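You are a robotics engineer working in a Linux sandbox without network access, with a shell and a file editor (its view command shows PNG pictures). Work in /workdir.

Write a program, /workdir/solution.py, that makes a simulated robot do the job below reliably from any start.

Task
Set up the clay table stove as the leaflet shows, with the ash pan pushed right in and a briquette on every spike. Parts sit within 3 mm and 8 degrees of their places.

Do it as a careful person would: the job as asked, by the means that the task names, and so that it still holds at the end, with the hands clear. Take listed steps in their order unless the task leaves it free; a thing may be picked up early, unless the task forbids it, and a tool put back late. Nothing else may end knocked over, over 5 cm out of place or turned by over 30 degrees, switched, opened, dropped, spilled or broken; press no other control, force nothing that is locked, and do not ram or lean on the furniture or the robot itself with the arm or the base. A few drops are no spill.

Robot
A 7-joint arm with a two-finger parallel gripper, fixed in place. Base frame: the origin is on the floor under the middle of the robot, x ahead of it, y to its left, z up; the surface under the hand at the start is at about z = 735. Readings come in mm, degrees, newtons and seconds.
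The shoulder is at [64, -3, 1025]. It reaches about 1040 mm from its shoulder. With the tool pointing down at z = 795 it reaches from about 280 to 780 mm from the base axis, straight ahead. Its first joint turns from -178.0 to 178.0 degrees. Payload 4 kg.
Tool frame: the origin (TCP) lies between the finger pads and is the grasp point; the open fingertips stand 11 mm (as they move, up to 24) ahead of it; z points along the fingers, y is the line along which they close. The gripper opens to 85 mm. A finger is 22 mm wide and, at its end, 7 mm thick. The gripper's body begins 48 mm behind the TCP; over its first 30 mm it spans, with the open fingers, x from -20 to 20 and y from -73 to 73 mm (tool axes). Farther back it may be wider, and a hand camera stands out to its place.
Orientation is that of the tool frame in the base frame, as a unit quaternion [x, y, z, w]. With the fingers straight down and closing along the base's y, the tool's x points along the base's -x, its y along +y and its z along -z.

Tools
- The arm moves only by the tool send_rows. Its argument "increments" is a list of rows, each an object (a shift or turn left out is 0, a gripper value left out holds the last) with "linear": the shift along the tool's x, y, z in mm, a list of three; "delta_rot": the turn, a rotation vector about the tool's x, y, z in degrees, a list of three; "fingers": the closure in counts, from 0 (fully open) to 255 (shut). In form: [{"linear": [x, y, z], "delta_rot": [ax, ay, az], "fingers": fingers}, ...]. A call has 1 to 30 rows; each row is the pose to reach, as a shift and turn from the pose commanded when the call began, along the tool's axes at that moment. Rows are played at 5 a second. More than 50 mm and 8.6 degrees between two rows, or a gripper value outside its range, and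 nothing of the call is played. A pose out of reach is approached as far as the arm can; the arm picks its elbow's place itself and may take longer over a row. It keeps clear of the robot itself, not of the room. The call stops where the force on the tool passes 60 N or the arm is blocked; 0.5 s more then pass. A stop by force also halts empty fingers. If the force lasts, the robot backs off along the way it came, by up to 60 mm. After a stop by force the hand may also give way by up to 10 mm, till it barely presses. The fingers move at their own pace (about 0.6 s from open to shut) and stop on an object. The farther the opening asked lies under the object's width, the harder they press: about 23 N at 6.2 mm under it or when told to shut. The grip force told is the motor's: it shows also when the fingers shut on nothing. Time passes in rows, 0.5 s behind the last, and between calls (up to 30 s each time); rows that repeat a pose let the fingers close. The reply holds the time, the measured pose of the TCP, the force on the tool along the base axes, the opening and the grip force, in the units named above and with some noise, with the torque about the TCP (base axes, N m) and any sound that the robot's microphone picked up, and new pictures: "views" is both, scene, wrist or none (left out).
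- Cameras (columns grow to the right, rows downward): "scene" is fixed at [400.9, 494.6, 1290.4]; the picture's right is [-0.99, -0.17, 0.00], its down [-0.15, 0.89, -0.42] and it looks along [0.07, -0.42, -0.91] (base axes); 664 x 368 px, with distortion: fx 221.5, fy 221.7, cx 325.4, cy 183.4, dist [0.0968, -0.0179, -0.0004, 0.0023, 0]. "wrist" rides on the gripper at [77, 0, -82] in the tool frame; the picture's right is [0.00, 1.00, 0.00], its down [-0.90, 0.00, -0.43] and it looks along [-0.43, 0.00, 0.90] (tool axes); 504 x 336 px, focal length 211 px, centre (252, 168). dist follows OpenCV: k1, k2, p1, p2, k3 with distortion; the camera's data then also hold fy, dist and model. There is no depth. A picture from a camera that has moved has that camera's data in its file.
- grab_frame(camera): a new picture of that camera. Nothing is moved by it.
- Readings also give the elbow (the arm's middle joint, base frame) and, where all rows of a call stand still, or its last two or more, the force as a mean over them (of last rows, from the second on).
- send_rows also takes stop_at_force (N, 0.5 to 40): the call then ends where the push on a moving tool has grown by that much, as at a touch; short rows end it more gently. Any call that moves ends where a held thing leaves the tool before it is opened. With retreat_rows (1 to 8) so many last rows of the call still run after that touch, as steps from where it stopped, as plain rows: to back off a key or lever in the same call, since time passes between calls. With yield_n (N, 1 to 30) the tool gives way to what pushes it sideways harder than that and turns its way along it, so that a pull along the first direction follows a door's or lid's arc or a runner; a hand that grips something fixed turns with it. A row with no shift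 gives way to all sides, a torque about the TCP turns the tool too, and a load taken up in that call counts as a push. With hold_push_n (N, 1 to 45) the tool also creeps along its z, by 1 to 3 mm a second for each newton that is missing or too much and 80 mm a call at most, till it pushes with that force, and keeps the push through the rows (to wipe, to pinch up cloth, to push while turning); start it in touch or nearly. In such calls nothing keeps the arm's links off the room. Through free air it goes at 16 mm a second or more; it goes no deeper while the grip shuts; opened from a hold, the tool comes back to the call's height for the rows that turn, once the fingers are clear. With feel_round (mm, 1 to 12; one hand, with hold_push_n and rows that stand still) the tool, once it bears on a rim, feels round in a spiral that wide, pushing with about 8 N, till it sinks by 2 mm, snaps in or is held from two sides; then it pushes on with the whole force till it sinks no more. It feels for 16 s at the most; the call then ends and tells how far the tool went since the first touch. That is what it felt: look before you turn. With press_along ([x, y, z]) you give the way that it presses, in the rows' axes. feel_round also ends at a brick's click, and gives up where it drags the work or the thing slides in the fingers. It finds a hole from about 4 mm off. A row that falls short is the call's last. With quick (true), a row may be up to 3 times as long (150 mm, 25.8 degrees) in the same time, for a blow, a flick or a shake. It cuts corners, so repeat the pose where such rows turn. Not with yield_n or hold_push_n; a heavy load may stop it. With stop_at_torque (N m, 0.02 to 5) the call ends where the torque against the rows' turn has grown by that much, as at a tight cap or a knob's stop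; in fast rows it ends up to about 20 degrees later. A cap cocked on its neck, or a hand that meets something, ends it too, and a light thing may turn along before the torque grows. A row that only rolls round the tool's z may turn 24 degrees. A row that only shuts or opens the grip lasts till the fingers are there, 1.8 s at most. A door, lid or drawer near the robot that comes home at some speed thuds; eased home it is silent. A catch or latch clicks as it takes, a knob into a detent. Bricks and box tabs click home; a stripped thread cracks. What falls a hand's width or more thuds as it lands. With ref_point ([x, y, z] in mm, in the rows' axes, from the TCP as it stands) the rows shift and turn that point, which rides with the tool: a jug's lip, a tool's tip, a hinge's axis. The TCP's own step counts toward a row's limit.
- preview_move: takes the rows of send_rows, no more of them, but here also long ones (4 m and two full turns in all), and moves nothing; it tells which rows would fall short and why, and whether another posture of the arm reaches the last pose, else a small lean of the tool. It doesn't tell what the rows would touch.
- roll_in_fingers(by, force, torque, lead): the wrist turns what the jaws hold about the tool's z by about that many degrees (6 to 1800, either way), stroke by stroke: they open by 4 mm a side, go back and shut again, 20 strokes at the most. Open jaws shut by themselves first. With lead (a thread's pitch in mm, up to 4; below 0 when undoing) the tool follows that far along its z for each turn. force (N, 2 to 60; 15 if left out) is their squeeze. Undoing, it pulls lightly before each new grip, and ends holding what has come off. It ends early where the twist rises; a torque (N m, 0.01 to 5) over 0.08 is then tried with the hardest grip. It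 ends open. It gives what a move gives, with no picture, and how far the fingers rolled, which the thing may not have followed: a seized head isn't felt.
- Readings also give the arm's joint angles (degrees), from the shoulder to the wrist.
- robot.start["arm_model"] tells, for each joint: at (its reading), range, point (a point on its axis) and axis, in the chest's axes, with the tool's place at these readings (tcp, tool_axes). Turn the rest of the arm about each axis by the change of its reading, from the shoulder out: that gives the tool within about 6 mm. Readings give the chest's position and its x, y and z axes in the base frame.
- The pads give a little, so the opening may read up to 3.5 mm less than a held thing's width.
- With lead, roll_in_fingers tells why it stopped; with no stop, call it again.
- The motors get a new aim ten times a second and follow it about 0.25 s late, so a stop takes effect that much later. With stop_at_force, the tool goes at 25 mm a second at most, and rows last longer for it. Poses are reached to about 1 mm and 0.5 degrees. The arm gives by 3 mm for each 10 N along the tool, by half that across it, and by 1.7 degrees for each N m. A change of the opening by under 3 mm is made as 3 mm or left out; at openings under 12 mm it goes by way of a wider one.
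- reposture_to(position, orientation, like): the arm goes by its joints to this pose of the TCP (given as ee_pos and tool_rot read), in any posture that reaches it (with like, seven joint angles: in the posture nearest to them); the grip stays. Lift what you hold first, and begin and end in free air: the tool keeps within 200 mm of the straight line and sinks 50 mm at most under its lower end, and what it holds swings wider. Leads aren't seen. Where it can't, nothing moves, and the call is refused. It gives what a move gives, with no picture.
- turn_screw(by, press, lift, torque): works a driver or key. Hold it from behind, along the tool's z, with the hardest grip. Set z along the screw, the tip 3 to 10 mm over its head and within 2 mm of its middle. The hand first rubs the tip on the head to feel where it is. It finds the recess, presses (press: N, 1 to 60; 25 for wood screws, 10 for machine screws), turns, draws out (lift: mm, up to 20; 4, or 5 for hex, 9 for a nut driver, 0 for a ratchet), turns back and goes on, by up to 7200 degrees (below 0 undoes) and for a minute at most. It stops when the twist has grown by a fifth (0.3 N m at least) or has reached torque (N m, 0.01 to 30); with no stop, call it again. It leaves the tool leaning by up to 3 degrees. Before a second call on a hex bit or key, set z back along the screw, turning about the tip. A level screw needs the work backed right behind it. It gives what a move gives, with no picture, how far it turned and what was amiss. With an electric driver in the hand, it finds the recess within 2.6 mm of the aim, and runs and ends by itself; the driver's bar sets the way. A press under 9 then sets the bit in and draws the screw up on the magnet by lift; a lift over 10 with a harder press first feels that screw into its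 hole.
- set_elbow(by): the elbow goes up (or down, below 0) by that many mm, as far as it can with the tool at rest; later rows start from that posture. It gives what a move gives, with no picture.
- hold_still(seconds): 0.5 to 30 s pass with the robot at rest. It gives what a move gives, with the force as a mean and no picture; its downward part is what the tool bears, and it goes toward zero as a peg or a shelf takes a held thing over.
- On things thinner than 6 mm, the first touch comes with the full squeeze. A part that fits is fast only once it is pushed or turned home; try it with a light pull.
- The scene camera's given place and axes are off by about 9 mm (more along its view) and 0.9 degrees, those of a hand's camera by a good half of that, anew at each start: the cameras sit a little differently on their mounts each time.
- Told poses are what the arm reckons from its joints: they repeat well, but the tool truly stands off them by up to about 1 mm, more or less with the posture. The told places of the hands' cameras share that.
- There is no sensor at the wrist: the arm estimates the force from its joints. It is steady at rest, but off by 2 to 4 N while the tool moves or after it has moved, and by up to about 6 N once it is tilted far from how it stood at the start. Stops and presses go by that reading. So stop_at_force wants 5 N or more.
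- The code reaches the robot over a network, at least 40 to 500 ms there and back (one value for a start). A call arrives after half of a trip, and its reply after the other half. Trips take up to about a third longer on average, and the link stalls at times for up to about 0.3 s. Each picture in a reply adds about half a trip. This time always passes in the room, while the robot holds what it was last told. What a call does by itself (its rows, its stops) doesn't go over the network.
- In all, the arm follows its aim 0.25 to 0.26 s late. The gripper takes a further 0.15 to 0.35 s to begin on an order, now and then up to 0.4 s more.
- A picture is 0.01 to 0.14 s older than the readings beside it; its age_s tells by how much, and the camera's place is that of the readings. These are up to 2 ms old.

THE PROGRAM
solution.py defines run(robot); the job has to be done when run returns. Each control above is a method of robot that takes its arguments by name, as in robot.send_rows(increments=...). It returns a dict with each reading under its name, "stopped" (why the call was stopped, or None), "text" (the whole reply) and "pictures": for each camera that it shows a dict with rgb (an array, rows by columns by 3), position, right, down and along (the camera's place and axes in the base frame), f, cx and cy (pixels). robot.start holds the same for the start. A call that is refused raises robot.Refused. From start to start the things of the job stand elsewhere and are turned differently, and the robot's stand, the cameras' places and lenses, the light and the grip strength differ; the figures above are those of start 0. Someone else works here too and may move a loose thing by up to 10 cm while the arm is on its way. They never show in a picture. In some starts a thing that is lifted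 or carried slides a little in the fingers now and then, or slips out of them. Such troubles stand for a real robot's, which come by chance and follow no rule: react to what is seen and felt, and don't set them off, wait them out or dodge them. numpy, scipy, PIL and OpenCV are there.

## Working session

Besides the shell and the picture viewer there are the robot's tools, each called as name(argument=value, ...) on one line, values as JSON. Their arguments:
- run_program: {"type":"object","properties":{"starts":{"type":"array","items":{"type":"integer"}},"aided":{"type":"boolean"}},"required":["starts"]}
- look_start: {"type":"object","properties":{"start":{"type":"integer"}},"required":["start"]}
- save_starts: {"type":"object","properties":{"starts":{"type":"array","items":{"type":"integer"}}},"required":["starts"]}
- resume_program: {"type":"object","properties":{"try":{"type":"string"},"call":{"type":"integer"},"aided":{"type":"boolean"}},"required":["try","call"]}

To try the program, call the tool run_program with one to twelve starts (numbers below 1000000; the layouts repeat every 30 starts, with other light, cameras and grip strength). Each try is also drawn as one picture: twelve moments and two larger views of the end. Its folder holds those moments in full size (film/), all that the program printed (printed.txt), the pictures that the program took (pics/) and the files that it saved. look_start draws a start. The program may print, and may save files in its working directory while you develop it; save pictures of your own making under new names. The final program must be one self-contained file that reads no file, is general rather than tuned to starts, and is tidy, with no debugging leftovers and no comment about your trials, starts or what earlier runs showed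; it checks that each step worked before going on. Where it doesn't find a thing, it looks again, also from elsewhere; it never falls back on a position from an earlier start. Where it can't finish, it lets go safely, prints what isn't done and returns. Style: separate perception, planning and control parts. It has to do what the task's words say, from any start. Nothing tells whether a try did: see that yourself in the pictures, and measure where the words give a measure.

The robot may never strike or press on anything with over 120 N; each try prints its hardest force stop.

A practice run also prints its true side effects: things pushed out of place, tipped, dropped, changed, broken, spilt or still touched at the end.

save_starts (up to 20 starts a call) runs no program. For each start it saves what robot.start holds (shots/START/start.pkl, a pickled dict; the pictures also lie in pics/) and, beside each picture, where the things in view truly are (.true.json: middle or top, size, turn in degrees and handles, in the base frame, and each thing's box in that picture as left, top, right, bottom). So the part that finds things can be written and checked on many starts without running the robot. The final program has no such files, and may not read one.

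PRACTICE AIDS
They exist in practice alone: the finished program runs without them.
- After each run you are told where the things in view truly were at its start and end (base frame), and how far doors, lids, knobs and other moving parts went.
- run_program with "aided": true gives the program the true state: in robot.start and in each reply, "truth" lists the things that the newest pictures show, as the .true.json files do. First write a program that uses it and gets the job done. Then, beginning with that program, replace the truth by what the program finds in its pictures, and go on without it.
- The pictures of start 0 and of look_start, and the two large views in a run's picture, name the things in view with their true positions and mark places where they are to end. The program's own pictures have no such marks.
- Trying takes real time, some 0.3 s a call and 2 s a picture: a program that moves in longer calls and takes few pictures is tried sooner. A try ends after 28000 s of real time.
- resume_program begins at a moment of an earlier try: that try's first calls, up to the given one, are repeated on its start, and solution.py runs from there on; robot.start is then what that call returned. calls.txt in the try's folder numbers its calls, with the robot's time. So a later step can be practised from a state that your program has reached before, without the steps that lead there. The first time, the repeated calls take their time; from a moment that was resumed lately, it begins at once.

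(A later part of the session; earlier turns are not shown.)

```bash
cd /workdir; cat src/a_geometry.py src/b_models.py
```

```text
"""Sets up the clay table stove: ash pan, grate, briquettes, pan rests, grill pan.

Lengths are in mm, angles in degrees, poses are 4x4 matrices in the base frame.
The file has five parts: geometry, models, perception, planning, control.
"""
import collections
import contextlib
import functools
import itertools
import math
from dataclasses import dataclass, replace

import cv2
import numpy as np
from scipy import fft
from scipy.spatial import ConvexHull
from scipy.spatial.transform import Rotation


# =============================================================================
# Geometry
# =============================================================================

UP = np.array([0.0, 0.0, 1.0])


def shift(x=0.0, y=0.0, z=0.0):
    pose = np.eye(4)
    pose[:3, 3] = x, y, z
    return pose


def turn(x=0.0, y=0.0, z=0.0):
    """The pose that turns by the rotation vector (x, y, z)."""
    pose = np.eye(4)
    pose[:3, :3] = cv2.Rodrigues(np.radians([float(x), float(y), float(z)]))[0]
    return pose


def inverse(pose):
    return np.linalg.inv(pose)


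def apply(pose, points):
    return np.asarray(points, float) @ pose[:3, :3].T + pose[:3, 3]


def origin(pose):
    return pose[:3, 3]


def located(pose, position):
    """The same orientation at another position."""
    pose = pose.copy()
    pose[:3, 3] = position
    return pose


def raised(pose, by):
    return shift(z=by) @ pose


def at_height(pose, z):
    return raised(pose, z - pose[2, 3])


def rotation_vector(pose):
    return Rotation.from_matrix(pose[:3, :3]).as_rotvec(degrees=True)


def wrap(angle, period=360.0):
    return (angle + period / 2) % period - period / 2


def bearing(vector):
    return math.degrees(math.atan2(vector[1], vector[0]))


def heading(angle):
    return np.array([math.cos(math.radians(angle)), math.sin(math.radians(angle)), 0.0])


def yaw(pose):
    return bearing(pose[:3, 0])


def tilt(pose):
    return math.degrees(math.acos(np.clip(pose[2, 2], -1, 1)))


def distance(a, b):
    return float(np.linalg.norm(origin(a) - origin(b)))


def angle_between(a, b):
    return float(np.linalg.norm(rotation_vector(inverse(a) @ b)))


def hand(side, lean=0.0):
    """Tool orientation: camera towards bearing `side`, fingers pointing `lean` out of plumb that way."""
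    return turn(z=side) @ turn(y=-lean) @ turn(x=180)


def lean_and_side(pose):
    """Splits a tool orientation into a lean (a level rotation vector, as seen from the side) and the camera's side."""
    axis = np.cross(-UP, pose[:3, 2])
    size = np.linalg.norm(axis)
    lean = axis / max(size, 1e-9) * math.degrees(math.atan2(size, -pose[2, 2]))
    side = yaw(turn(*-lean) @ pose)
    return apply(turn(z=-side), lean), side


# =============================================================================
# Models
# =============================================================================

def polygon(radius, z, sides, centre=(0.0, 0.0)):
    angles = np.arange(sides) * 2 * np.pi / sides
    return np.c_[centre[0] + radius * np.cos(angles), centre[1] + radius * np.sin(angles), np.full(sides, z)]


def rectangle(x0, x1, y0, y1, z):
    return np.array([[x0, y0, z], [x1, y0, z], [x1, y1, z], [x0, y1, z]], float)


def box(x0, x1, y0, y1, z0, z1):
    return np.vstack([rectangle(x0, x1, y0, y1, z0), rectangle(x0, x1, y0, y1, z1)])


def prism(radius, z0, z1, sides=12, centre=(0.0, 0.0)):
    return np.vstack([polygon(radius, z0, sides, centre), polygon(radius, z1, sides, centre)])


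def wall(*rings, pieces):
    """Cuts a closed wall, given by the rings of its cross-section's corners, into convex pieces."""
    return [np.vstack([ring[np.arange(k * len(ring) // pieces, (k + 1) * len(ring) // pieces + 1) % len(ring)]
                       for ring in rings]) for k in range(pieces)]


def line(a, b, count):
    """Samples of a straight edge, as rows of a point and a direction."""
    a, b = np.array(a, float), np.array(b, float)
    shares = np.arange(1, count + 1)[:, None] / (count + 1)
    return np.c_[a + (b - a) * shares, np.tile((b - a) / np.linalg.norm(b - a), (count, 1))]


def loop(corners, spacing):
    ends = zip(corners, np.roll(corners, -1, axis=0))
    return np.vstack([line(a, b, max(2, int(np.linalg.norm(b - a) / spacing))) for a, b in ends])


def circle(radius, z, count, centre=(0.0, 0.0)):
    spokes = polygon(1.0, 0.0, count)
    return np.c_[polygon(radius, z, count, centre), np.cross(UP, spokes)]


def uprights(lower, upper, count):
    return np.vstack([line(a, b, count) for a, b in zip(lower, upper)])


def rod(a, b, radius, count):
    """Samples of a round rod, as rows of a point, a direction and the radius."""
    return np.c_[line(a, b, count), np.full(count, radius)]


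class Shape:
    """A rigid part: convex solids for hiding and collisions, sharp edges and round rods for seeing it.

    The origin is the middle of its underside. It looks the same after a turn by `period` about z.
    """

    def __init__(self, name, solids, edges=(), rods=(), period=360):
        self.name, self.solids, self.period = name, solids, period
        self.edges = np.vstack([np.zeros((0, 6)), *edges])
        self.rods = np.vstack([np.zeros((0, 7)), *rods])
        self.corners = np.vstack(solids)
        self.centre = (self.corners.min(0) + self.corners.max(0)) / 2
        self.radius = np.linalg.norm(self.corners - self.centre, axis=1).max()
        self.is_small = self.radius < 40
        faces = [np.unique(ConvexHull(solid).equations.round(4), axis=0) for solid in solids]
        self.faces = np.vstack(faces)
        self.first_faces = np.cumsum([0, *map(len, faces[:-1])])

    def skin(self):
        """Points spread over and through its solids."""
        shares = np.linspace(0, 1, 7)[:, None, None, None]
        points = np.vstack([(solid[:, None] * shares + solid * (1 - shares)).reshape(-1, 3) for solid in self.solids])
        spacing = np.where(np.linalg.norm(points, axis=1, keepdims=True) < 70, 5, 14)
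        _, first = np.unique(np.c_[np.round(points / spacing), spacing], axis=0, return_index=True)
        return np.vstack([self.corners, points[first]])

    def contours(self, eye):
        """Samples of its edges and of its rods' outlines as they appear from `eye`."""
        points, directions, radii = np.split(self.rods, (3, 6), axis=1)
        across = np.cross(directions, eye - points)
        ratios = radii / np.linalg.norm(across, axis=1, keepdims=True).clip(radii)
        middles = points + np.cross(across, directions) * ratios ** 2
        aside = across * ratios * np.sqrt(1 - ratios ** 2)
        outlines = [np.c_[middles + side * aside, directions][ratios[:, 0] < 1] for side in (1, -1)]
        return np.vstack([self.edges, *outlines])

    def _heights(self, points):
        return self.faces[:, :3] @ points.T + self.faces[:, 3:]

    def hides(self, points, eye, shrink):
        """Which lines of sight pass through it, made smaller by `shrink` all round."""
        climb = self.faces[:, :3] @ (eye - points).T
        crossing = -(self._heights(points) + shrink) / np.where(np.abs(climb) < 1e-9, 1e-9, climb)
        enter = np.maximum.reduceat(np.where(climb < 0, crossing, 0.0), self.first_faces).clip(0, None)
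        leave = np.minimum.reduceat(np.where(climb >= 0, crossing, 1.0), self.first_faces).clip(None, 1)
        return (enter < leave).any(0)

    def gaps(self, points):
        """A lower bound on each point's distance from it, below zero inside."""
        return np.maximum.reduceat(self._heights(points), self.first_faces).min(0)


@dataclass(eq=False)
class Thing:
    shape: Shape
    pose: np.ndarray
    support: float = 0.0
    shown: int = 0

    @property
    def centre(self):
        return apply(self.pose, self.shape.centre)

    @property
    def corners(self):
        return apply(self.pose, self.shape.corners)

    def gaps(self, points):
        return self.shape.gaps(apply(inverse(self.pose), points))

    def gap_to(self, other):
        if np.linalg.norm(self.centre - other.centre) > self.shape.radius + other.shape.radius + 60:
            return 60.0
        return min(a.gaps(apply(b.pose, b.shape.skin)).min() for a, b in ((self, other), (other, self)))


STOVE_RADIUS, STOVE_HEIGHT, LEDGE_HEIGHT, SLOT_FLOOR = 112.8, 100.0, 46.0, 12.5
PINS = [99.0 * heading(angle)[:2] for angle in (30, 150, 270)]
SPIKES = [54.0 * heading(angle)[:2] for angle in range(0, 360, 60)]
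GRATE_THICKNESS, BRIQUETTE_HEIGHT, REST_HEIGHT, BOARD_THICKNESS = 5.0, 52.0, 26.0, 10.0
SLOT_PITCH = 18


def stove_shape():
    """The slot for the ash pan opens towards -x."""
    mouth, lip, ledge = (polygon(97, z, 6) for z in (STOVE_HEIGHT, 95.3, LEDGE_HEIGHT))
    foot = np.vstack([polygon(104, 0, 24), polygon(108.2, LEDGE_HEIGHT, 24)])
    cheek = np.vstack([foot[foot[:, 1] > 43], rectangle(-94, 94, 43, 44, 0), rectangle(-99, 99, 43, 44, LEDGE_HEIGHT)])
    solids = wall(polygon(STOVE_RADIUS, STOVE_HEIGHT, 24), polygon(108.2, LEDGE_HEIGHT, 24), mouth, ledge, pieces=6)
    solids += [cheek, cheek * [1, -1, 1], box(60, 104, -43, 43, 0, LEDGE_HEIGHT), box(-102, 60, -43, 43, 0, SLOT_FLOOR)]
    solids += [prism(5, STOVE_HEIGHT, 112, 8, pin) for pin in PINS]
    edges = [circle(STOVE_RADIUS, STOVE_HEIGHT, 60), loop(mouth, 12), loop(lip, 12), loop(ledge, 12),
             uprights(ledge, lip, 3)]
    for z in (SLOT_FLOOR, LEDGE_HEIGHT):
        edges += [line((-65, y, z), (60, y, z), 8) for y in (-43, 43)] + [line((60, -43, z), (60, 43, z), 6)]
    rods = [rod((*pin, STOVE_HEIGHT), (*pin, 111), 5.0, 3) for pin in PINS]
    return Shape("stove", solids, edges, rods)


def board_shape():
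    """The kit's board, with its rail along the side towards +x."""
    top = rectangle(-160, 160, -440, 440, BOARD_THICKNESS)
    solids = [box(-160, 160, -440, 440, 0, BOARD_THICKNESS), box(150, 160, -440, 440, 0, 26)]
    return Shape("board", solids, [line(top[3], top[0], 60), line(top[0], top[1], 20), line(top[2], top[3], 20)])


def ash_pan_shape():
    """The handle points towards -x."""
    rim, floor = rectangle(-60, 97.2, -38.5, 38.5, 23.4), rectangle(-57.5, 95.5, -35.7, 35.7, 3.5)
    plate, handle = box(-68.5, -66.2, -46.6, 46.6, 0, 30.5), box(-98.3, -68.5, -9, 9, 5, 23.3)
    solids = wall(rim, rectangle(-59, 97, -37.2, 37.2, 0), rectangle(-59, 96.2, -37.5, 37.5, 23.4), floor, pieces=4)
    solids += [box(-66, 95, -35, 35, 0, 3.5), plate, handle]
    edges = [loop(floor, 10), loop(handle[4:], 5), line(plate[4], plate[7], 10), line(plate[5], plate[6], 10),
             uprights(plate[[0, 3]], plate[[4, 7]], 4)]
    rods = [rod(rim[k], rim[(k + 1) % 4], 0.8, (10, 5)[k % 2]) for k in range(4)]
    return Shape("ash pan", solids, edges, rods)


def grate_shape():
    edges = [loop(polygon(93.5, GRATE_THICKNESS - 0.5, 6), 9), circle(9, 62, 12)]
    for angle in range(30, 360, 60):
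        edges += [circle(size, GRATE_THICKNESS - 0.5, 6, reach * heading(angle))
                  for reach, size in ((30, 4.7), (48, 5.7), (67, 5.7))]
    solids = [prism(93.5, 0, GRATE_THICKNESS - 0.5, 6), prism(5, 4, 46, 8), prism(9, 46, 62)]
    solids += [prism(3.8, 4, 22, 6, spike) for spike in SPIKES]
    rods = [rod((0, 0, 8), (0, 0, 44), 5.0, 4), rod((0, 0, 46), (0, 0, 62), 9.0, 4)]
    rods += [rod((*spike, 6), (*spike, 19), 4.0, 2) for spike in SPIKES]
    return Shape("grate", solids, edges, rods, period=60)


def briquette_shape():
    bottom, top = polygon(20, 0, 6), polygon(20, BRIQUETTE_HEIGHT, 6)
    edges = [loop(top, 4), loop(bottom, 6), uprights(bottom, top, 6), circle(6.25, 0, 10),
             circle(6.25, BRIQUETTE_HEIGHT, 10)]
    return Shape("briquette", [np.vstack([bottom, top])], edges, period=60)


def rest_shape():
    edges = [circle(11, REST_HEIGHT, 18), circle(12, 24.5, 18), circle(12, 0, 18), circle(6, 0, 12)]
    solid = np.vstack([prism(12, 0, 24.5, 18), polygon(11, REST_HEIGHT, 18)])
    return Shape("pan rest", [solid], edges, [rod((0, 0, 0), (0, 0, 24.5), 12.0, 5)], period=0)


def dome_height(radius):
    return 3.5 + 57 * math.sqrt(1 - (radius / 86) ** 2)


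def handle_rods():
    bars = [rod((end * 141.5, -18, 33), (end * 141.5, 18, 33), 2.8, 8) for end in (1, -1)]
    return bars + [rod((end * 127, side * 27.3, 28), (end * 138, side * 24, 32), 2.8, 3)
                   for end in (1, -1) for side in (1, -1)]


def grill_pan_shape():
    """The handles point along x. The slots in the dome look like thin dark rods."""
    solids = wall(polygon(125, 30, 24), polygon(121.3, 30, 24), polygon(116, 3.5, 24), polygon(118, 0, 24), pieces=24)
    solids += [prism(116, 0, 3), np.vstack([polygon(radius, dome_height(radius) - 1, 16) for radius in (85, 72, 52, 20)])]
    solids += [box(end * 124, end * 144, -30, 30, 26, 28) for end in (1, -1)]
    edges = [circle(125, 30, 72), circle(121.3, 30, 48), circle(114.9, 3.5, 48), circle(85.4, 6.5, 48)]
    slots = [rod(*(radius * heading(angle) + dome_height(radius) * UP for radius in (middle - 3, middle + 3)), 0.95, 1)
             for angle in range(0, 360, SLOT_PITCH) for middle in (40, 54, 66)]
    return Shape("grill pan", solids, edges, handle_rods() + slots, period=180)


def fingertip_reach(opening):
    """How far the fingertips stand ahead of the TCP."""
    return float(np.interp(opening, (24, 35, 50, 70, 85), (24, 22.8, 20.6, 16, 11)))


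@functools.cache
def fingers_shape(opening):
    """Fingers and palm in the tool frame: what the hand camera sees of the hand."""
    inner, tip = opening / 2, fingertip_reach(opening)
    pad = box(-11, 11, inner, inner + 7.5, tip - 37.5, tip)
    back = np.vstack([rectangle(-8, 8, inner + 7, inner + 10, tip - 4),
                      box(-8, 8, inner + 7, inner + 14, tip - 40, tip - 10)])
    link = np.vstack([rectangle(-14, 14, inner + 3, inner + 16, tip - 37),
                      rectangle(-14, 14, inner + 2, inner + 32, tip - 48),
                      rectangle(-20, 20, 0.4 * inner, inner + 32, tip - 60),
                      box(-20, 20, 5, max(inner + 31, 62), -87, -63)])
    sides = [part * [1, side, 1] for part in (pad, back, link) for side in (1, -1)]
    return Shape("fingers", sides + [box(-20, 20, -30, 30, -65, -48)])


@functools.cache
def hand_shape(opening):
    """The whole hand in the tool frame: fingers, body, wrist and camera."""
    body = [prism(38, -125, -65, 8), prism(47, -260, -125, 8), box(38, 110, -27, 27, -125, -72)]
    return Shape("hand", fingers_shape(opening).solids + body)


STOVE, BOARD, ASH_PAN, GRATE = stove_shape(), board_shape(), ash_pan_shape(), grate_shape()
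BRIQUETTE, REST, GRILL_PAN = briquette_shape(), rest_shape(), grill_pan_shape()
REST_SOCKET = Shape("socket", REST.solids, [circle(6, 0, 24)])
PAN_HANDLES = Shape("handles", GRILL_PAN.solids, rods=handle_rods())
KIT = {GRILL_PAN: 1, GRATE: 1, ASH_PAN: 1, BRIQUETTE: len(SPIKES), REST: len(PINS)}

# Unseen bodies in the stove's frame: the table, the space behind the board, and the ash pan's way into its slot.
TABLE = Shape("table", [box(-900, 900, -1200, 1200, -60, -BOARD_THICKNESS)])
BACKDROP = Shape("backdrop", [np.vstack([rectangle(140, 400, -700, 700, -10), rectangle(295, 400, -700, 700, 270)])])
RUNWAY = Shape("runway", [box(-340, -100, -54, 54, 8, 150)])
```

```bash
cd /workdir; cat src/c_perception.py
```

```text
# =============================================================================
# Perception
# =============================================================================

class Camera:
    """The hand camera's place on the tool, shared by all its pictures so that it can be refined later."""

    def __init__(self, picture, tool):
        told = shift(*picture["position"])
        axes = np.array([picture["right"], picture["down"], picture["along"]]).T
        told[:3, :3] = Rotation.from_matrix(axes).as_matrix()
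        self.mount = inverse(tool) @ told


class View:
    """A picture of the hand camera, with the hand as it stood."""

    def __init__(self, picture, tool, opening, camera):
        self.image = picture["rgb"].astype(np.float32)
        self.focal, self.middle = picture["f"], np.array([picture["cx"], picture["cy"]]) - 0.5
        self.size = np.array(self.image.shape[1::-1])
        self.camera = camera
        self.hand = Thing(fingers_shape(round(opening)), tool)
        steps = np.diff(cv2.blur(self.image, (1, 3)), axis=1)
        self.grain = max(0.6, float(np.percentile(np.sqrt((steps ** 2).mean(2)), 35)))

    @property
    def pose(self):
        return self.hand.pose @ self.camera.mount

    def project(self, points):
        seen = apply(inverse(self.pose), points)
        return seen[:, :2] / np.maximum(seen[:, 2:], 1.0) * self.focal + self.middle

    def shows(self, points, thing, blockers):
        """Which points of the thing are in the picture and not hidden by the hand or the blockers."""
        pixels, eye = self.project(points), origin(self.pose)
        shown = ((pixels > 3) & (pixels < self.size - 4)).all(1)
        sight = thing.centre - eye
        for blocker, shrink in [(self.hand, -1.0)] + [(blocker, 0.4) for blocker in blockers]:
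            offset = blocker.centre - eye
            miss = offset - sight * np.clip(offset @ sight / (sight @ sight), 0, 1)
            if shown.any() and np.linalg.norm(miss) < blocker.shape.radius + thing.shape.radius:
                local = inverse(blocker.pose)
                shown[shown] = ~blocker.shape.hides(apply(local, points[shown]), apply(local, eye), shrink)
        return shown

    def sample(self, pixels):
        pixels = pixels.astype(np.float32)
        return cv2.remap(self.image, pixels[..., 0], pixels[..., 1], cv2.INTER_CUBIC, borderMode=cv2.BORDER_REPLICATE)

    def nearest_edges(self, pixels, normals, span):
        """For each pixel, the offset along its normal of the likeliest edge, and how distinct that is (0 to 1)."""
        offsets = np.arange(-span - 1, span + 1.01, 0.5)
        probes = pixels[:, None] + offsets[:, None] * normals[:, None]
        along = (normals[:, ::-1] * [-1, 1])[:, None]
        profiles = sum(self.sample(probes + k * along) for k in (-1, 0, 1)) / 3
        slope = np.sqrt(((profiles[:, 2:] - profiles[:, :-2]) ** 2).mean(2))
        peaks = (slope[:, 1:-1] >= slope[:, :-2]) & (slope[:, 1:-1] > slope[:, 2:])
        offsets = offsets[2:-2]
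        merit = peaks * np.sqrt(slope[:, 1:-1]) * np.exp(-0.85 * (offsets / span) ** 2)
        best, rows = merit.argmax(1), np.arange(len(pixels))
        before, peak, after = (slope[rows, best + k] for k in range(3))
        offset = offsets[best] + 0.25 * (before - after) / np.minimum(before - 2 * peak + after, -1e-6)
        distinct = np.clip((peak / self.grain - 1.5) / 3, 0, 1) * peaks[rows, best]
        return np.clip(offset, -span - 1, span + 1), distinct

    def match(self, thing, others, span):
        """Pairs the thing's visible contours with edges in the picture."""
        contours = thing.shape.contours(apply(inverse(thing.pose), origin(self.pose)))
        points, directions = apply(thing.pose, contours[:, :3]), contours[:, 3:] @ thing.pose[:3, :3].T
        shown = self.shows(points, thing, [thing, *others])
        if not shown.any():
            return None
        points, pixels = points[shown], self.project(points[shown])
        tangents = self.project(points + 0.1 * directions[shown]) - pixels
        normals = tangents[:, ::-1] * [-1, 1] / np.linalg.norm(tangents, axis=1, keepdims=True).clip(1e-9)
        offsets, distinct = self.nearest_edges(pixels, normals, span)
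        seen = apply(inverse(self.pose), points)
        slopes = np.c_[normals, -(normals * seen[:, :2]).sum(1) / seen[:, 2]] * self.focal / seen[:, 2:]
        return Match(points, slopes @ self.pose[:3, :3].T, offsets, distinct)

    def overhead(self, height, area):
        """The picture as a map of the level plane at that height, and where that map is valid."""
        plane = np.array([[area.cell, 0, area.LOW[0]], [0, area.cell, area.LOW[1]], [0, 0, height], [0, 0, 1]])
        lens = np.array([[self.focal, 0, self.middle[0]], [0, self.focal, self.middle[1]], [0, 0, 1]])
        warp = lens @ (inverse(self.pose) @ plane)[:3]
        free = np.ones(self.image.shape[:2], np.uint8)
        for solid in self.hand.shape.solids:
            outline = cv2.convexHull(self.project(apply(self.hand.pose, solid)).clip(-4000, 4000).astype(np.int32))
            cv2.fillConvexPoly(free, outline, 0)
        free = cv2.erode(free, np.ones((9, 9), np.uint8), borderValue=0)
        flags = cv2.INTER_LINEAR | cv2.WARP_INVERSE_MAP
        return (cv2.warpPerspective(self.image, warp, area.size, flags=flags),
                cv2.warpPerspective(free, warp, area.size, flags=flags))


@dataclass
class Match:
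    """Contour points, how their pixels move across the edge per mm, and where the picture has that edge."""
    points: np.ndarray
    slopes: np.ndarray
    offsets: np.ndarray
    distinct: np.ndarray

    def rows(self, frame):
        """How the pixels move with a shift and a turn of the points in that frame."""
        slopes, arms = self.slopes @ frame[:3, :3], apply(inverse(frame), self.points)
        return np.c_[slopes, np.radians(np.cross(arms, slopes))]


def robust_step(rows, offsets, weights, scale, spread, taken):
    """The step that best explains the offsets, outliers aside, with the total kept near zero by `spread`."""
    stiffness = (0.6 / np.maximum(spread, 1e-4)) ** 2
    step = np.zeros(len(spread))
    for _ in range(5):
        weighted = rows.T * weights / (1 + ((offsets - rows @ step) / scale) ** 2)
        step = np.linalg.solve(weighted @ rows + np.diag(stiffness), weighted @ offsets - stiffness * taken)
    return step


def small_motion(step):
    return shift(*step[:3]) @ turn(*step[3:])


WIDE_SPANS, NEAR_SPANS = (8, 6, 4, 3, 2, 1.5, 1.5), (4, 3, 2, 1.5, 1.5)
ON_A_SURFACE = (10, 10, 0.2, 0.05, 0.05, 10)
IN_A_SEAT = (3, 3, 0.3, 0.3, 0.3, 3)
ANY_WAY = (10, 10, 10, 10, 10, 10)

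# Shares of a contour that a picture must confirm. Mirroring steel and black on black show only faintly.
ABSENT, FAINT, BELIEVED, CONFIRMED = 0.33, 0.46, 0.53, 0.6


def fit(thing, views, others, spread, spans=NEAR_SPANS, frame=None):
    """The thing moved so that its contours meet the pictures' edges.

    `spread` tells how far it may shift and turn along the axes of `frame` (the base's, at its middle).
    """
    frame = shift(*thing.centre) if frame is None else frame
    fitted, taken = Thing(thing.shape, thing.pose), np.zeros(6)
    for span in spans:
        matches = [match for view in views if (match := view.match(fitted, others, span))]
        if not matches:
            break
        taken += robust_step(np.vstack([match.rows(frame) for match in matches]),
                             np.concatenate([match.offsets for match in matches]),
                             np.concatenate([match.distinct for match in matches]), span / 4, spread, taken)
        fitted.pose = frame @ small_motion(taken) @ inverse(frame) @ thing.pose
    return rated(fitted, views, others)


def rated(thing, views, others):
    """Notes how many of the thing's contour points are in view, and the share that the pictures confirm."""
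    matches = [match for view in views if (match := view.match(thing, others, 1.5))]
    votes = [match.distinct * np.exp(-(match.offsets / 0.8) ** 2) for match in matches]
    thing.shown = sum(map(len, votes))
    thing.support = float(np.concatenate(votes).mean()) if thing.shown >= 20 else 0.0
    return thing


def evidence(thing):
    return (thing.support - 0.4) * math.sqrt(thing.shown)


def off_colour(thing, views, others):
    """How far a briquette is from looking black, or a pan rest from looking like steel; 0 where it does."""
    if not thing.shape.is_small:
        return 0.0
    points = apply(thing.pose, 0.6 * thing.shape.corners + 0.4 * thing.shape.centre)
    pixels = [(view, view.project(points[view.shows(points, thing, others)])) for view in views]
    colours = np.vstack([np.zeros((1, 3))] + [view.sample(seen[None])[0] for view, seen in pixels if len(seen)])
    light = np.percentile(colours.max(1), 80)
    tint = np.percentile(np.ptp(colours, axis=1) / (colours.max(1) + 15), 70)
    return max(0.0, tint - 0.2) + max(0.0, light - 120 if thing.shape is BRIQUETTE else 110 - light) / 400


def likelier(expected, unexpected):
    """The expected fit, unless the other one is clearly better. Few contour points make for a weak case."""
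    margin = 0.04 + 0.8 / math.sqrt(max(unexpected.shown, 1))
    return unexpected if unexpected.support > max(expected.support, ABSENT) + margin else expected


def calibrate(camera, stove, views):
    """Refines the camera's mount together with the stove's pose, from views of the stove from several sides."""
    told, frame, first = camera.mount, shift(*stove.centre), stove.pose
    spread, taken = np.array([20, 20, 10, 0.05, 0.05, 5, 6, 6, 6, 1, 1, 1]), np.zeros(12)
    for span in (12, 10) + WIDE_SPANS:
        matches = [(view, match) for view in views if (match := view.match(stove, [], span))]
        taken += robust_step(np.vstack([np.c_[match.rows(frame), -match.rows(view.pose)] for view, match in matches]),
                             np.concatenate([match.offsets for _, match in matches]),
                             np.concatenate([match.distinct for _, match in matches]), span / 4, spread, taken)
        stove.pose = frame @ small_motion(taken[:6]) @ inverse(frame) @ first
        camera.mount = told @ small_motion(taken[6:])
    rated(stove, views, [])


class EdgeMap:
    """Edge directions of some views, laid out on level planes, in which outlines are looked for."""

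    LOW, HIGH = np.array([250.0, -500.0]), np.array([1000.0, 900.0])

    def __init__(self, views, cell=2.0):
        self.views, self.cell = views, cell
        self.size = tuple(fft.next_fast_len(int(length / cell)) for length in self.HIGH - self.LOW)
        self.layers = {}

    def _layer(self, height):
        if height not in self.layers:
            total, cover = 0.0, 0.0
            for view in self.views:
                image, valid = view.overhead(height, self)
                image = cv2.GaussianBlur(image, (0, 0), 0.8)
                dx, dy = (cv2.Sobel(image, cv2.CV_32F, *order, scale=1 / 8) for order in ((1, 0), (0, 1)))
                doubled = (dx * dx - dy * dy).mean(2) + 2j * (dx * dy).mean(2)
                total = total + valid * doubled / ((dx * dx + dy * dy).mean(2) + (2.5 * view.grain) ** 2)
                cover = cover + valid
            self.layers[height] = fft.fft2((total / np.maximum(cover, 1)).astype(np.complex64))
        return self.layers[height]

    def _agreement(self, samples):
        """How well the edges fit these samples of level contours, for every shift of them across the map."""
        heights = np.round(samples[:, 2] / 3) * 3
        spectrum, count = 0.0, 0
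        for height in np.unique(heights):
            chosen = samples[heights == height]
            if len(chosen) >= 0.15 * len(samples):
                stencil = np.zeros(self.size[::-1], np.complex64)
                column, row = np.round(chosen[:, :2] / self.cell).astype(int).T
                np.add.at(stencil, (row % self.size[1], column % self.size[0]), -(chosen[:, 3] + 1j * chosen[:, 4]) ** 2)
                spectrum = spectrum + self._layer(height) * fft.fft2(stencil).conj()
                count += len(chosen)
        return fft.ifft2(spectrum).real / count

    def _likeness(self, shape, pose):
        """How well the shape's outline from above fits. Edges must run both ways, so that long lines don't count."""
        eye = apply(inverse(pose), [0.0, 0.0, 1e4])
        contours = shape.contours(eye)
        contours = contours[~shape.hides(contours[:, :3] + 1.5 * pose[2, :3], eye, -0.1)]
        samples = np.c_[apply(pose, contours[:, :3]), contours[:, 3:] @ pose[:3, :3].T]
        level, lengthwise = np.abs(samples[:, 5]) < 0.4, np.abs(contours[:, 3]) > 0.7
        first, second = (self._agreement(samples[level & way]) for way in (lengthwise, ~lengthwise))
        return np.sqrt(first.clip(0) * second.clip(0))

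    def propose(self, shape, poses, count):
        """The best places for the shape, each in the best of the given poses (which stand at x = y = 0)."""
        best, choice = np.full(self.size[::-1], -1.0), np.zeros(self.size[::-1], int)
        for index, pose in enumerate(poses):
            likeness = self._likeness(shape, pose)
            choice[likeness > best] = index
            best = np.maximum(best, likeness)
        proposals = []
        for _ in range(count):
            row, column = np.unravel_index(best.argmax(), best.shape)
            place = self.LOW + self.cell * np.array([column, row])
            proposals.append(Thing(shape, shift(*place) @ poses[choice[row, column]]))
            cv2.circle(best, (int(column), int(row)), int(16 / self.cell), -1.0, -1)
        return proposals


UPRIGHT, ON_ITS_SIDE, UPSIDE_DOWN = turn(), turn(x=90), turn(x=180)

# For each part: the ways it can lie, each with the turns about the vertical that are worth trying.
ATTITUDES = {
    GRILL_PAN: [(UPRIGHT, [0])],
    GRATE: [(UPRIGHT, range(0, 60, 4))],
    ASH_PAN: [(UPRIGHT, range(0, 360, 4))],
    BRIQUETTE: [(UPRIGHT, range(0, 60, 12)), (ON_ITS_SIDE, range(0, 180, 10))],
    REST: [(UPRIGHT, [0]), (UPSIDE_DOWN, [0]), (ON_ITS_SIDE, range(0, 180, 15))],
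}


def resting(shape, orientation, level):
    """The pose with that orientation in which the shape lies on the level, centred over x = y = 0."""
    middle, lowest = apply(orientation, shape.centre), apply(orientation, shape.corners)[:, 2].min()
    return shift(-middle[0], -middle[1], level - lowest) @ orientation


def turned(thing, rotation):
    """The thing turned about its middle, along its own axes."""
    return Thing(thing.shape, thing.pose @ shift(*thing.shape.centre) @ rotation @ shift(*-thing.shape.centre))


def standing(thing):
    """A briquette, which is alike at both ends, with its upper end as its top."""
    if thing.shape is BRIQUETTE and tilt(thing.pose) > 90:
        return replace(thing, pose=turned(thing, UPSIDE_DOWN).pose)
    return thing


def with_socket_found(rest, views, others):
    """The pan rest with its socket at the end where the views show it."""
    ways = [rest, replace(rest, pose=turned(rest, UPSIDE_DOWN).pose)]
    sockets = [fit(Thing(REST_SOCKET, way.pose), views, others, (0.5, 0.5, 0.5, 1, 1, 1), (2, 1.5)) for way in ways]
    return ways[int(np.argmax([socket.support if socket.shown >= 20 else BELIEVED for socket in sockets]))]


def with_handles_found(pan, views, others):
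    """The grill pan, turned until the slots in its dome meet the pictures, then slot by slot until its handles do."""
    starts = [turned(pan, turn(z=share * SLOT_PITCH)) for share in (0, 1 / 3, -1 / 3)]
    pan = max((fit(start, views, others, IN_A_SEAT) for start in starts), key=evidence)
    ways = [turned(pan, turn(z=angle)) for angle in range(0, 180, SLOT_PITCH)]
    best = max(ways, key=lambda way: evidence(rated(Thing(PAN_HANDLES, way.pose), views, others)))
    return rated(best, views, others)


def find_stove(views, level):
    """The stove's rough pose from views of the whole table, once for each way that its six-sided mouth can face."""
    spread = (10, 10, 10, 0.05, 0.05, 10)
    poses = [shift(z=level) @ turn(z=angle) for angle in range(0, 180, 6)]
    proposals = EdgeMap(views, cell=3.0).propose(STOVE, poses, 3)
    best = max((fit(stove, views, [], spread, WIDE_SPANS) for stove in proposals), key=evidence)
    return [fit(Thing(STOVE, best.pose @ turn(z=angle)), views, [], spread) for angle in range(0, 360, 60)]


# How parts give in the fingers: the spread of a fit along the tool's axes, and the axis about which they droop.
SITTING_FAST = ((0.6, 0.5, 1.2, 0.3, 0.6, 0.5), None)
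DROOPING = {GRILL_PAN: ((0.6, 0.3, 1.2, 2, 0.02, 0.3), (1, 0, 0)), ASH_PAN: ((0.6, 0.3, 1.2, 0.1, 3, 0.3), (0, 1, 0))}


def find_in_hand(shape, grasp, view, others):
    """A held thing as the view shows it. `grasp` is its pose in the tool frame as last known."""
    pads = view.hand.pose @ shift(z=12)
    spread, axis = DROOPING.get(shape, SITTING_FAST)
    droops = [turn(*angle * np.array(axis)) for angle in range(-6, 7, 2)] if axis else [turn()]

    def best(asides, depths, turns):
        starts = [Thing(shape, pads @ shift(x=aside, z=depth) @ rotation @ shift(z=-12) @ grasp)
                  for aside, depth, rotation in itertools.product(asides, depths, turns)]
        return max((fit(start, [view], others, spread, WIDE_SPANS[1:], pads) for start in starts), key=evidence)

    found = likelier(best([0], [0], droops), best([0], (-4, 4, 8, 12, 16), droops))
    if found.support < FAINT:
        found = likelier(found, best((-10, -5, 0, 5, 10), (-5, 0, 6, 12), [turn(y=y) for y in range(-20, 21, 10)]))
    return found


class Scene:
    """What is known of the bench: the stove on its board, the parts in place, and the loose ones."""

    def __init__(self, stove):
        self.stove = stove
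        self.board = Thing(BOARD, stove.pose @ shift(-32, 0, -BOARD_THICKNESS))
        self.bounds = [self.board, Thing(TABLE, stove.pose), Thing(BACKDROP, stove.pose)]
        self.level = stove.pose[2, 3]
        self.placed, self.loose, self.refuted = {}, [], []

    def things(self, without=None):
        return [thing for thing in [self.stove, *self.placed.values(), *self.loose] if thing is not without]

    def obstacles(self, without=None):
        return self.things(without) + self.bounds

    @property
    def top(self):
        return max(thing.corners[:, 2].max() for thing in self.things())

    def on_board(self, points):
        return self.board.gaps(np.c_[points[:, :2], np.full(len(points), self.level - 5)]) < 0

    def missing(self, shape):
        return KIT[shape] - sum(thing.shape is shape for thing in self.things())

    def _tipped(self, thing):
        """The thing as it would lie across the board's edge, with one end on the table."""
        for angle in (3.5, 7):
            slope = shift(*thing.centre) @ turn(*-angle * self.board.pose[:3, 1]) @ shift(*-thing.centre) @ thing.pose
            lowest = apply(slope, thing.shape.corners)[:, 2].min()
            yield Thing(thing.shape, raised(slope, self.level - BOARD_THICKNESS - lowest))

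    def _sightings(self, shape, edge_map):
        """Fits of the shape to whatever looks like it on the board or on the table."""
        others, views = self.things(), edge_map.views
        for (attitude, angles), drop in itertools.product(ATTITUDES[shape], (0, BOARD_THICKNESS)):
            poses = [resting(shape, turn(z=angle) @ attitude, self.level - drop) for angle in angles]
            for proposal in edge_map.propose(shape, poses, 2 * self.missing(shape) + (10 if shape.is_small else 2)):
                over = self.on_board(proposal.corners)
                if over.any() if drop == 0 else not over.all():
                    yield fit(proposal, views, others, ON_A_SURFACE)
                if not shape.is_small:
                    yield fit(proposal, views, others, ANY_WAY, WIDE_SPANS)
                if over.any() and not over.all():
                    yield from (fit(start, views, others, ANY_WAY) for start in self._tipped(proposal))

    def _is_free(self, thing):
        return (all(thing.gap_to(other) > -4 for other in self.things())
                and all(thing.gap_to(bound) > -6 for bound in self.bounds))

    def _credit(self, thing, views):
        """How far a sighting is believed: less where little of it shows, or where it lies oddly."""
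        doubt = 4 / max(thing.shown, 1) + off_colour(thing, views, self.things()) + 0.03 * (tilt(thing.pose) > 1)
        refuted = any(other.shape is thing.shape and distance(other.pose, thing.pose) < 8 for other in self.refuted)
        return thing.support - doubt - 0.08 * refuted

    def find_loose(self, views, hints=()):
        """Looks for all parts that are not in place. `hints` are things worth checking where they are said to be."""
        self.loose = []
        edge_map = EdgeMap(views)
        for shape in KIT:
            if not self.missing(shape):
                continue
            fits = [thing for thing in self._sightings(shape, edge_map) if thing.support > BELIEVED]
            credits = {thing: self._credit(thing, views) for thing in fits}
            for hint in hints:
                if hint.shape is shape and (thing := self.locate(hint, views)).shown > 60:
                    credits[thing] = self._credit(thing, views) + BELIEVED - FAINT
            for thing in sorted(credits, key=credits.get, reverse=True):
                if self.missing(shape) and credits[thing] > BELIEVED and self._is_free(thing):
                    thing = with_handles_found(thing, views, self.things()) if shape is GRILL_PAN else standing(thing)
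                    self.loose.append(thing)

    def locate(self, thing, views):
        """A thing that should be about there. It takes several views to tell that it lies another way."""
        others = self.things(thing)
        found = fit(thing, views, others, IN_A_SEAT, WIDE_SPANS[1:])
        return likelier(found, fit(thing, views, others, ANY_WAY, WIDE_SPANS)) if len(views) > 1 else found

    def settle(self, thing, views):
        """Works out from close views how a small thing lies. Forgets it if it isn't there."""
        self.loose.remove(thing)
        others = self.things()
        starts = [turned(thing, turn(z=roll) @ turn(x=pitch))
                  for roll in ((0, 20, 40) if thing.shape is BRIQUETTE else (0, 90)) for pitch in (0, 15, -15)]
        free = max((fit(start, views, others, ANY_WAY, WIDE_SPANS) for start in starts), key=evidence)
        found = likelier(fit(thing, views, others, ON_A_SURFACE, WIDE_SPANS), free)
        if found.support > FAINT:
            self.loose.append(with_socket_found(found, views, others) if thing.shape is REST else standing(found))
        else:
            self.refuted.append(thing)

    def follow(self, thing, view):
        """Updates a loose thing from a close view. False where it, or one next to it, is not where it was."""
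        found = fit(thing, [view], self.things(thing), ON_A_SURFACE, WIDE_SPANS[1:])
        faint = thing.shape is REST or distance(found.pose, thing.pose) < 2.5
        if found.support < (FAINT if faint else CONFIRMED):
            self.refuted.append(thing)
            return False
        thing.pose = found.pose
        for other in self.loose:
            if other is not thing and other.gap_to(thing) < 60:
                seen = fit(other, [view], self.things(other), ON_A_SURFACE)
                if seen.shown > 40 and seen.support < ABSENT:
                    return False
        return True

    def seated(self, thing, views):
        """A part on the stove, as the views show it relative to the stove."""
        found = self.locate(thing, views)
        if thing.shape is GRILL_PAN:
            found = with_handles_found(found, views, self.things(thing))
        others = [found, *(other for other in self.placed.values() if other is not thing)]
        found.pose = inverse(self.drift(views, others)) @ found.pose
        return found

    def lacks_stove(self, views, others):
        """Whether the views show that the stove is not where it was."""
        seen = fit(self.stove, views, others, IN_A_SEAT)
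        return seen.shown > 80 and (seen.support < ABSENT or distance(seen.pose, self.stove.pose) > 4)

    def move_stove(self, stove):
        """Takes the stove's new pose, and the parts in it along."""
        for thing in self.placed.values():
            thing.pose = stove.pose @ inverse(self.stove.pose) @ thing.pose
        self.stove = stove

    def drift(self, views, others):
        """How far the stove appears shifted in these views, which tells the arm's error in their postures."""
        seen = fit(self.stove, views, others, (0.7, 0.7, 0.15, 0.01, 0.01, 0.05), NEAR_SPANS[1:])
        return shift(*(origin(seen.pose) - origin(self.stove.pose))) if seen.support > CONFIRMED else shift()
```

```bash
cd /workdir; cat build.sh; for f in dev/probe.py dev/fault.py dev/chk.py dev/ed.py dev/plan1.py dev/lib.py; do echo "#### $f"; cat $f; done; ls runs | tail -20
```

```text
#!/bin/sh
cd /workdir; cat src/a_*.py src/b_*.py src/c_*.py src/d_*.py src/e_*.py $1 > solution.py; python -m py_compile solution.py && wc -l solution.py
#### dev/probe.py


# ---- development probe ----
import pickle, time as _time
np.set_printoptions(precision=1, suppress=True, linewidth=200)
_LOG = open('log.txt', 'w')
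_J = [None]
def _log(*a):
    t = _J[0].arm.reading['t'] if _J[0] else 0
    print(f'[{t:6.1f} c{_N[0]}]', *a, file=_LOG, flush=True)
_N = [0]; _VIEWS = []
_print = print
def print(*a, **k):
    _print(*a, **k)
    if 'file' not in k: _log('!!', *a)
def _wrap(cls, name, after):
    f = getattr(cls, name) if cls else globals()[name]
    def g(*a, **k):
        r = f(*a, **k); after(r, *a, **k); return r
    if cls: setattr(cls, name, g)
    else: globals()[name] = g
def _d(t): return f'{t.shape.name} {t.centre} tilt {tilt(t.pose):.1f} yaw {yaw(t.pose):.1f} sup {t.support:.2f}/{t.shown}'
def _truth(arm, t):
    T = [x for x in arm.reading.get('truth') or [] if t.shape.name in x['name']]
    if not T: return ''
    x = min(T, key=lambda x: np.linalg.norm(t.centre - x['centre'])); return f" ERR {t.centre - x['centre']} tt {x['tilt']}"
class _Robot:
    def __init__(s, r): s._r = r; s.start = r.start; s.Refused = r.Refused
    def __getattr__(s, n):
        def f(**k):
            _N[0] += 1; r = getattr(s._r, n)(**k)
            extra = [l for l in r['text'].split('\n') if not l.startswith(('t:', 'ee_pos', 'tool_rot', 'contact_force', 'wrist_torque', 'opening', 'finger_force', 'joint angles', 'elbow', 'chest', 'joints allow', 'picture', 'wrist', 'truth', 'mean'))]
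            if r['stopped'] or extra: _log('  reply', r['stopped'], r['ee_pos'], r['contact_force'], r['opening'], ' | '.join(extra)[:260])
            return r
        return f
def _looked(v, arm):
    _VIEWS.append(dict(image=arm.reading['pictures']['wrist'], tool=arm.pose, opening=arm.opening, mount=arm.camera.mount, truth=arm.reading.get('truth'), call=_N[0]))
_wrap(Arm, 'look', _looked)
_wrap(Job, '__init__', lambda r, j, robot: _J.__setitem__(0, j))
_wrap(Scene, 'find_loose', lambda r, s, *a: _log('found (v%d)' % (len(_VIEWS) - 1), _d(s.stove), *['\n      ' + _d(t) for t in s.loose]))
_wrap(Scene, 'follow', lambda r, s, t, v: _log('follow v%d' % (len(_VIEWS) - 1), r, _d(rated(t, [v], s.things(t))), _truth(_J[0].arm, t)))
_wrap(Scene, 'seated', lambda r, s, t, v: _log('seated v%d' % (len(_VIEWS) - 1), _d(r), 'moved', r.centre - t.centre, _truth(_J[0].arm, r)))
_wrap(Scene, 'settle', lambda r, s, t, v: _log('settle v%d' % (len(_VIEWS) - 1), _d(t), '=>', 'gone' if t in s.refuted else _d(s.loose[-1]) + _truth(_J[0].arm, s.loose[-1])))
_wrap(Arm, 'straighten', lambda r, a, h: _log('straightened', a.reading['joint angles']))
_wrap(Scene, 'drift', lambda r, s, v, h: np.linalg.norm(origin(r)) > 1.0 and _log('   drift', origin(r)))
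_wrap(Seat, 'is_filled', lambda r, s, t: s.errors(t)[0] < 20 and _log('   errors', s.name, np.array(s.errors(t))))
def _inhand(r, shape, grasp, v, o):
    old = Thing(shape, v.hand.pose @ grasp); R = v.hand.pose[:3, :3]
    _log('in hand v%d' % (len(_VIEWS) - 1), f'{shape.name} sup {r.support:.2f}/{r.shown} slide', R.T @ (r.centre - old.centre), rotation_vector(inverse(v.hand.pose) @ r.pose @ inverse(old.pose) @ v.hand.pose), f'w {_J[0].arm.opening}', _truth(_J[0].arm, r))
_wrap(None, 'find_in_hand', _inhand)
_wrap(Planner, 'transfer', lambda r, *a, **k: _log('plan', r and (r.thing.shape.name, r.thing.centre, round(r.cost, 1), lean_and_side(r.thing.pose @ r.grip.tool), lean_and_side(r.goal @ r.grip.tool)[1], r.grip.opening)))
_f = Job.let_go
_LAST = [None]
def _insp(r, j, seat, left):
    if seat.shape is GRILL_PAN and _LAST[0] is not None:
        tool, grip = _LAST[0]; nominal = tool @ inverse(grip.tool); g = np.linalg.norm(grip.tool[:2, 3]); out = apply(nominal, grip.tool[:3, 3]) - origin(nominal); a = bearing(out)
        _log('   pan: seen - nominal (towards grip, across, up)', apply(turn(z=-a), origin(r.pose) - origin(nominal)), 'seen - left', apply(turn(z=-a), origin(r.pose) - origin(left.pose)), 'nominal tilt', apply(turn(z=-a), nominal[:3, 2]) * 57.3)
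_wrap(Job, 'inspect', _insp)
def _lg(j):
    _LAST[0] = j.arm.pose, j.grip
    _log('let go', j.held.shape.name, Thing(j.held.shape, j.arm.pose @ j.grasp).centre, j.arm.reading['contact_force'], j.arm.reading['joint angles']); return _f(j)
Job.let_go = _lg
_run = run
def run(robot):
    try: _run(_Robot(robot))
    finally:
        _log('end', _time.process_time()); pickle.dump(_VIEWS, open('views.pkl', 'wb'))
#### dev/fault.py

# ---- injected drops (practice only) ----
_DROPS = {'ash pan': 1, 'grate': 1, 'briquette': 1, 'pan rest': 3, 'grill pan': 1}
_take = Job.take
def _take_and_drop(j, thing, grip):
    _take(j, thing, grip)
    if _DROPS.get(thing.shape.name, 0) > 0 and tilt(thing.pose) < 10:
        _DROPS[thing.shape.name] -= 1
        arm = j.arm; poses = arm._line(arm.aim, j.overhead(arm.aim), 45)
        steps = [inverse(arm.aim) @ p for p in poses + [poses[-1]] * 4]
        k = int(np.random.default_rng(int(thing.centre[0] * 100)).integers(0, len(poses)))
        rows = [{'linear': origin(s).tolist(), 'delta_rot': rotation_vector(s).tolist(), 'fingers': 255 if i < k else int(np.interp(grip.width + 12, arm.OPENINGS, arm.COUNTS))} for i, s in enumerate(steps)]
        arm.reading = arm.robot.send_rows(increments=rows); arm.aim = arm.pose
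        arm.set_opening(0); _log('DROPPED', thing.shape.name, k, len(poses))
        raise Setback('injected drop')
Job.take = _take_and_drop
#### dev/chk.py
from lib import *
import re
for d in sorted(glob.glob(f'/workdir/runs/{sys.argv[1]}*')):
    V=pickle.load(open(d+'/views.pkl','rb'));log=open(d+'/log.txt').read();last={}
    S=None
    for x in V:
        for t in x['truth'] or []:
            if t['name']=='clay table stove': S=np.array(t['centre'][:2])
    if S is None: continue
    sp={'ash pan':[(-38,0,772)],'spiked grate':[(0,0,822)],'short charcoal briquette':[(*s,822) for s in SPIKES],'pan rest':[(*s,858) for s in PINS],'domed grill pan':[(0,0,901)]}
    per={'ash pan':(360,-90),'spiked grate':(60,30),'short charcoal briquette':(60,30),'domed grill pan':(180,90)}
    for x in V:
        for t in x['truth'] or []:
            for i,p in enumerate(sp.get(t['name'],[])):
                e=np.array(t['centre'])-np.r_[S,0]-p
                if np.linalg.norm(e)<25: last[t['name'],i]=(np.linalg.norm(e),abs(wrap(t['yaw']-per[t['name']][1],per[t['name']][0])) if t['name'] in per else 0,t['tilt'])
    print(d[-11:],len(last),' '.join(f'{k[0].split()[-1][:3]}:{v[0]:.1f}/{v[1]:.0f}/{v[2]}' for k,v in last.items()),'letgo',len(re.findall('let go',log)),'str',len(re.findall('straightened',log)),'oor',len(re.findall('out of reach',log)))
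#### dev/ed.py
def edit(p,pairs):
    s=open(p).read()
    for a,b in pairs:
        assert s.count(a)==1,(p,a,s.count(a))
        s=s.replace(a,b)
    open(p,'w').write(s)
def between(p,a,b):
    s=open(p).read();i=s.index(a);return s[i:s.index(b,i)]
A,B,C,D,E=['/workdir/src/'+n for n in ('a_geometry.py','b_models.py','c_perception.py','d_planning.py','e_control.py')]
#### dev/plan1.py
from lib import *
import json
exec(open('/workdir/src/d_planning.py').read())
def layout(s):
    d=pickle.load(open(f'/workdir/shots/{s}/start.pkl','rb'));T={}
    for f in glob.glob(f'/workdir/shots/{s}/pics/*.true.json'):
        j=json.load(open(f)); j=j if isinstance(j,list) else j.get('things',j)
        for t in j: T[(t['name'],tuple(t['centre']))]=t
    th=[t for t in from_truth(T.values()) if t.shape is not STOVE]
    g=[t for t in th if t.shape is GRATE][0].centre
    sc=Scene(Thing(STOVE,shift(g[0]-30,g[1]+235,745)));sc.loose=th
    for t in th:
        if t.t['tilt']>60: t.pose=shift(*t.centre[:2])@resting(t.shape,turn(z=80)@ON_ITS_SIDE,735)
        elif t.t['tilt']>2 and t.shape is ASH_PAN: t.pose=shift(*t.centre)@turn(y=-4)@shift(*-t.centre)@t.pose
    return sc,Reach(d)
def desc(tool,R): 
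    return f"{R.joints(tool)[6]:.0f}"
if __name__=='__main__':
  for s in (range(30) if len(sys.argv)<2 else map(int,sys.argv[1:])):
    sc,R=layout(s);P=Planner(sc,R);t0=time.time();o=[]
    for seat in seats(sc):
        for b in [b for b in P.in_the_way(seat) if b.shape is not seat.shape]:
            p=P.set_aside(b);o.append(f'[aside {b.shape.name} {p and round(p.cost,1)}]');b.pose=p.goal
        for k in range(3):
            c=[t for t in sc.loose if t.shape is seat.shape]
            if not c: o.append('none');p=None;break
            p=P.transfer([t for t in c if tilt(t.pose)<25],seat.turns(),seat.lead)
            if p: break
            p=P.set_aside(c[0]);o.append(f'[reset {seat.name} {p and (round(p.cost,1),p.goal[:3,3].round(),round(yaw(p.goal)),round(tilt(p.goal)))}]')
            if not p: break
            c[0].pose=standing(Thing(c[0].shape,p.goal)).pose
        if not p: o.append('FAIL '+seat.name);continue
        o.append(f'{p.cost:.1f}');sc.loose.remove(p.thing);sc.placed[seat.name]=Thing(seat.shape,seat.pose)
    print(s,origin(sc.stove.pose)[:2],' '.join(o),f'{time.time()-t0:.0f}s',flush=True)
#### dev/lib.py
import pickle,glob,time,sys
exec(open('/workdir/src/a_geometry.py').read()+open('/workdir/src/b_models.py').read()+open('/workdir/src/c_perception.py').read())
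np.set_printoptions(precision=2,suppress=True,linewidth=200)
def toolpose(r):
    p=shift(*r['ee_pos']);p[:3,:3]=Rotation.from_quat(r['tool_rot']).as_matrix();return p
def load(s):
    sh=pickle.load(open(f'/workdir/runs/015_start{s}/shots.pkl','rb'))
    cam=Camera(sh[0]['pic'],toolpose(sh[0]['reading']))
    for x in sh: x['view']=View(x['pic'],toolpose(x['reading']),x['reading']['opening'],cam)
    truth={}
    for x in sh:
        for t in x['truth']: truth[(t['name'],tuple(t['centre']))]=t
    return sh,cam,list(truth.values())
def draw(view,things,k=2,gamma=.8,hand=False):
    im=cv2.resize((255*(view.image/255)**gamma).astype(np.uint8),None,fx=k,fy=k,interpolation=cv2.INTER_CUBIC)[...,::-1].copy()
    P=lambda u:tuple(np.round(((u+.5)*k-.5)*16).astype(int))
    for t in things:
        m=view.match(t,[o for o in things if o is not t],1.5)
        if m is None: continue
        for u,o,d in zip(view.project(m.points),m.offsets,m.distinct):
            v=d*np.exp(-(o/.8)**2)
            cv2.circle(im,P(u),18,(0,int(255*v),int(255*(1-v))),-1,cv2.LINE_AA,4)
    if hand:
        for s in view.hand.shape.solids:
            h=cv2.convexHull(((view.project(apply(view.hand.pose,s)).clip(-4000,4000)+.5)*k).astype(np.int32));cv2.polylines(im,[h],True,(255,255,0),1)
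    return im
def grid(ims,cols,out='/workdir/pics/v.png'):
    ims=list(ims)
    while len(ims)%cols: ims.append(ims[0]*0)
    cv2.imwrite(out,np.vstack([np.hstack(ims[i:i+cols]) for i in range(0,len(ims),cols)]))
CAL0=None
def single(f,cal=True):
    d=pickle.load(open(f'/workdir/runs/{f}.pkl','rb'));tool=toolpose(d['state'])
    cam=Camera(d['pictures']['wrist'],tool)
    if cal:
        m=shift(77,0,-82);m[:3,:3]=Rotation.from_matrix(np.array([[0,1,0],[-.9026,0,-.4305],[-.4305,0,.9026]]).T).as_matrix()
        cam.mount=m@shift(4.34,.97,-4.63)@turn(.04,.52,-.16)
    return View(d['pictures']['wrist'],tool,d['state']['opening'],cam),d.get('truth') or pickle.load(open('/workdir/runs/007_start0/ash_pre.pkl','rb'))['truth']
SH={'ash pan':(ASH_PAN,90),'spiked grate':(GRATE,90),'short charcoal briquette':(BRIQUETTE,30),'pan rest':(REST,0),'domed grill pan':(GRILL_PAN,0),'clay table stove':(STOVE,90)}
def from_truth(truth):
    out=[]
    for t in truth:
        if t['name'] in SH:
            S,o=SH[t['name']];p=shift(*t['centre'])@turn(z=t['yaw']+o)@shift(*-S.centre)
            if S is STOVE: p=shift(*t['centre'][:2],745)
            out.append(Thing(S,p));out[-1].t=t
    return out
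def support(t,v,o): return rated(t,v,o).support
class _Cam: pass
def runviews(name):
    V=pickle.load(open(f'/workdir/runs/{name}/views.pkl','rb'));cam=_Cam();cam.mount=V[-1]['mount'];out=[]
    for x in V:
        v=View(x['image'],x['tool'],x['opening'],cam);v.truth=x['truth'];v.call=x['call'];v.opening=x['opening'];out.append(v)
    return out
def raw(view,k=2,gamma=.6):
    return cv2.resize((255*(view.image/255)**gamma).astype(np.uint8),None,fx=k,fy=k,interpolation=cv2.INTER_CUBIC)[...,::-1].copy()
019_start55
019_start89
020_start31
020_start32
020_start36
020_start37
020_start38
020_start39
020_start50
020_start55
021_start31
021_start32
021_start34
021_start37
021_start39
021_start40
022_start42
022_start43
022_start44
022_start45
```

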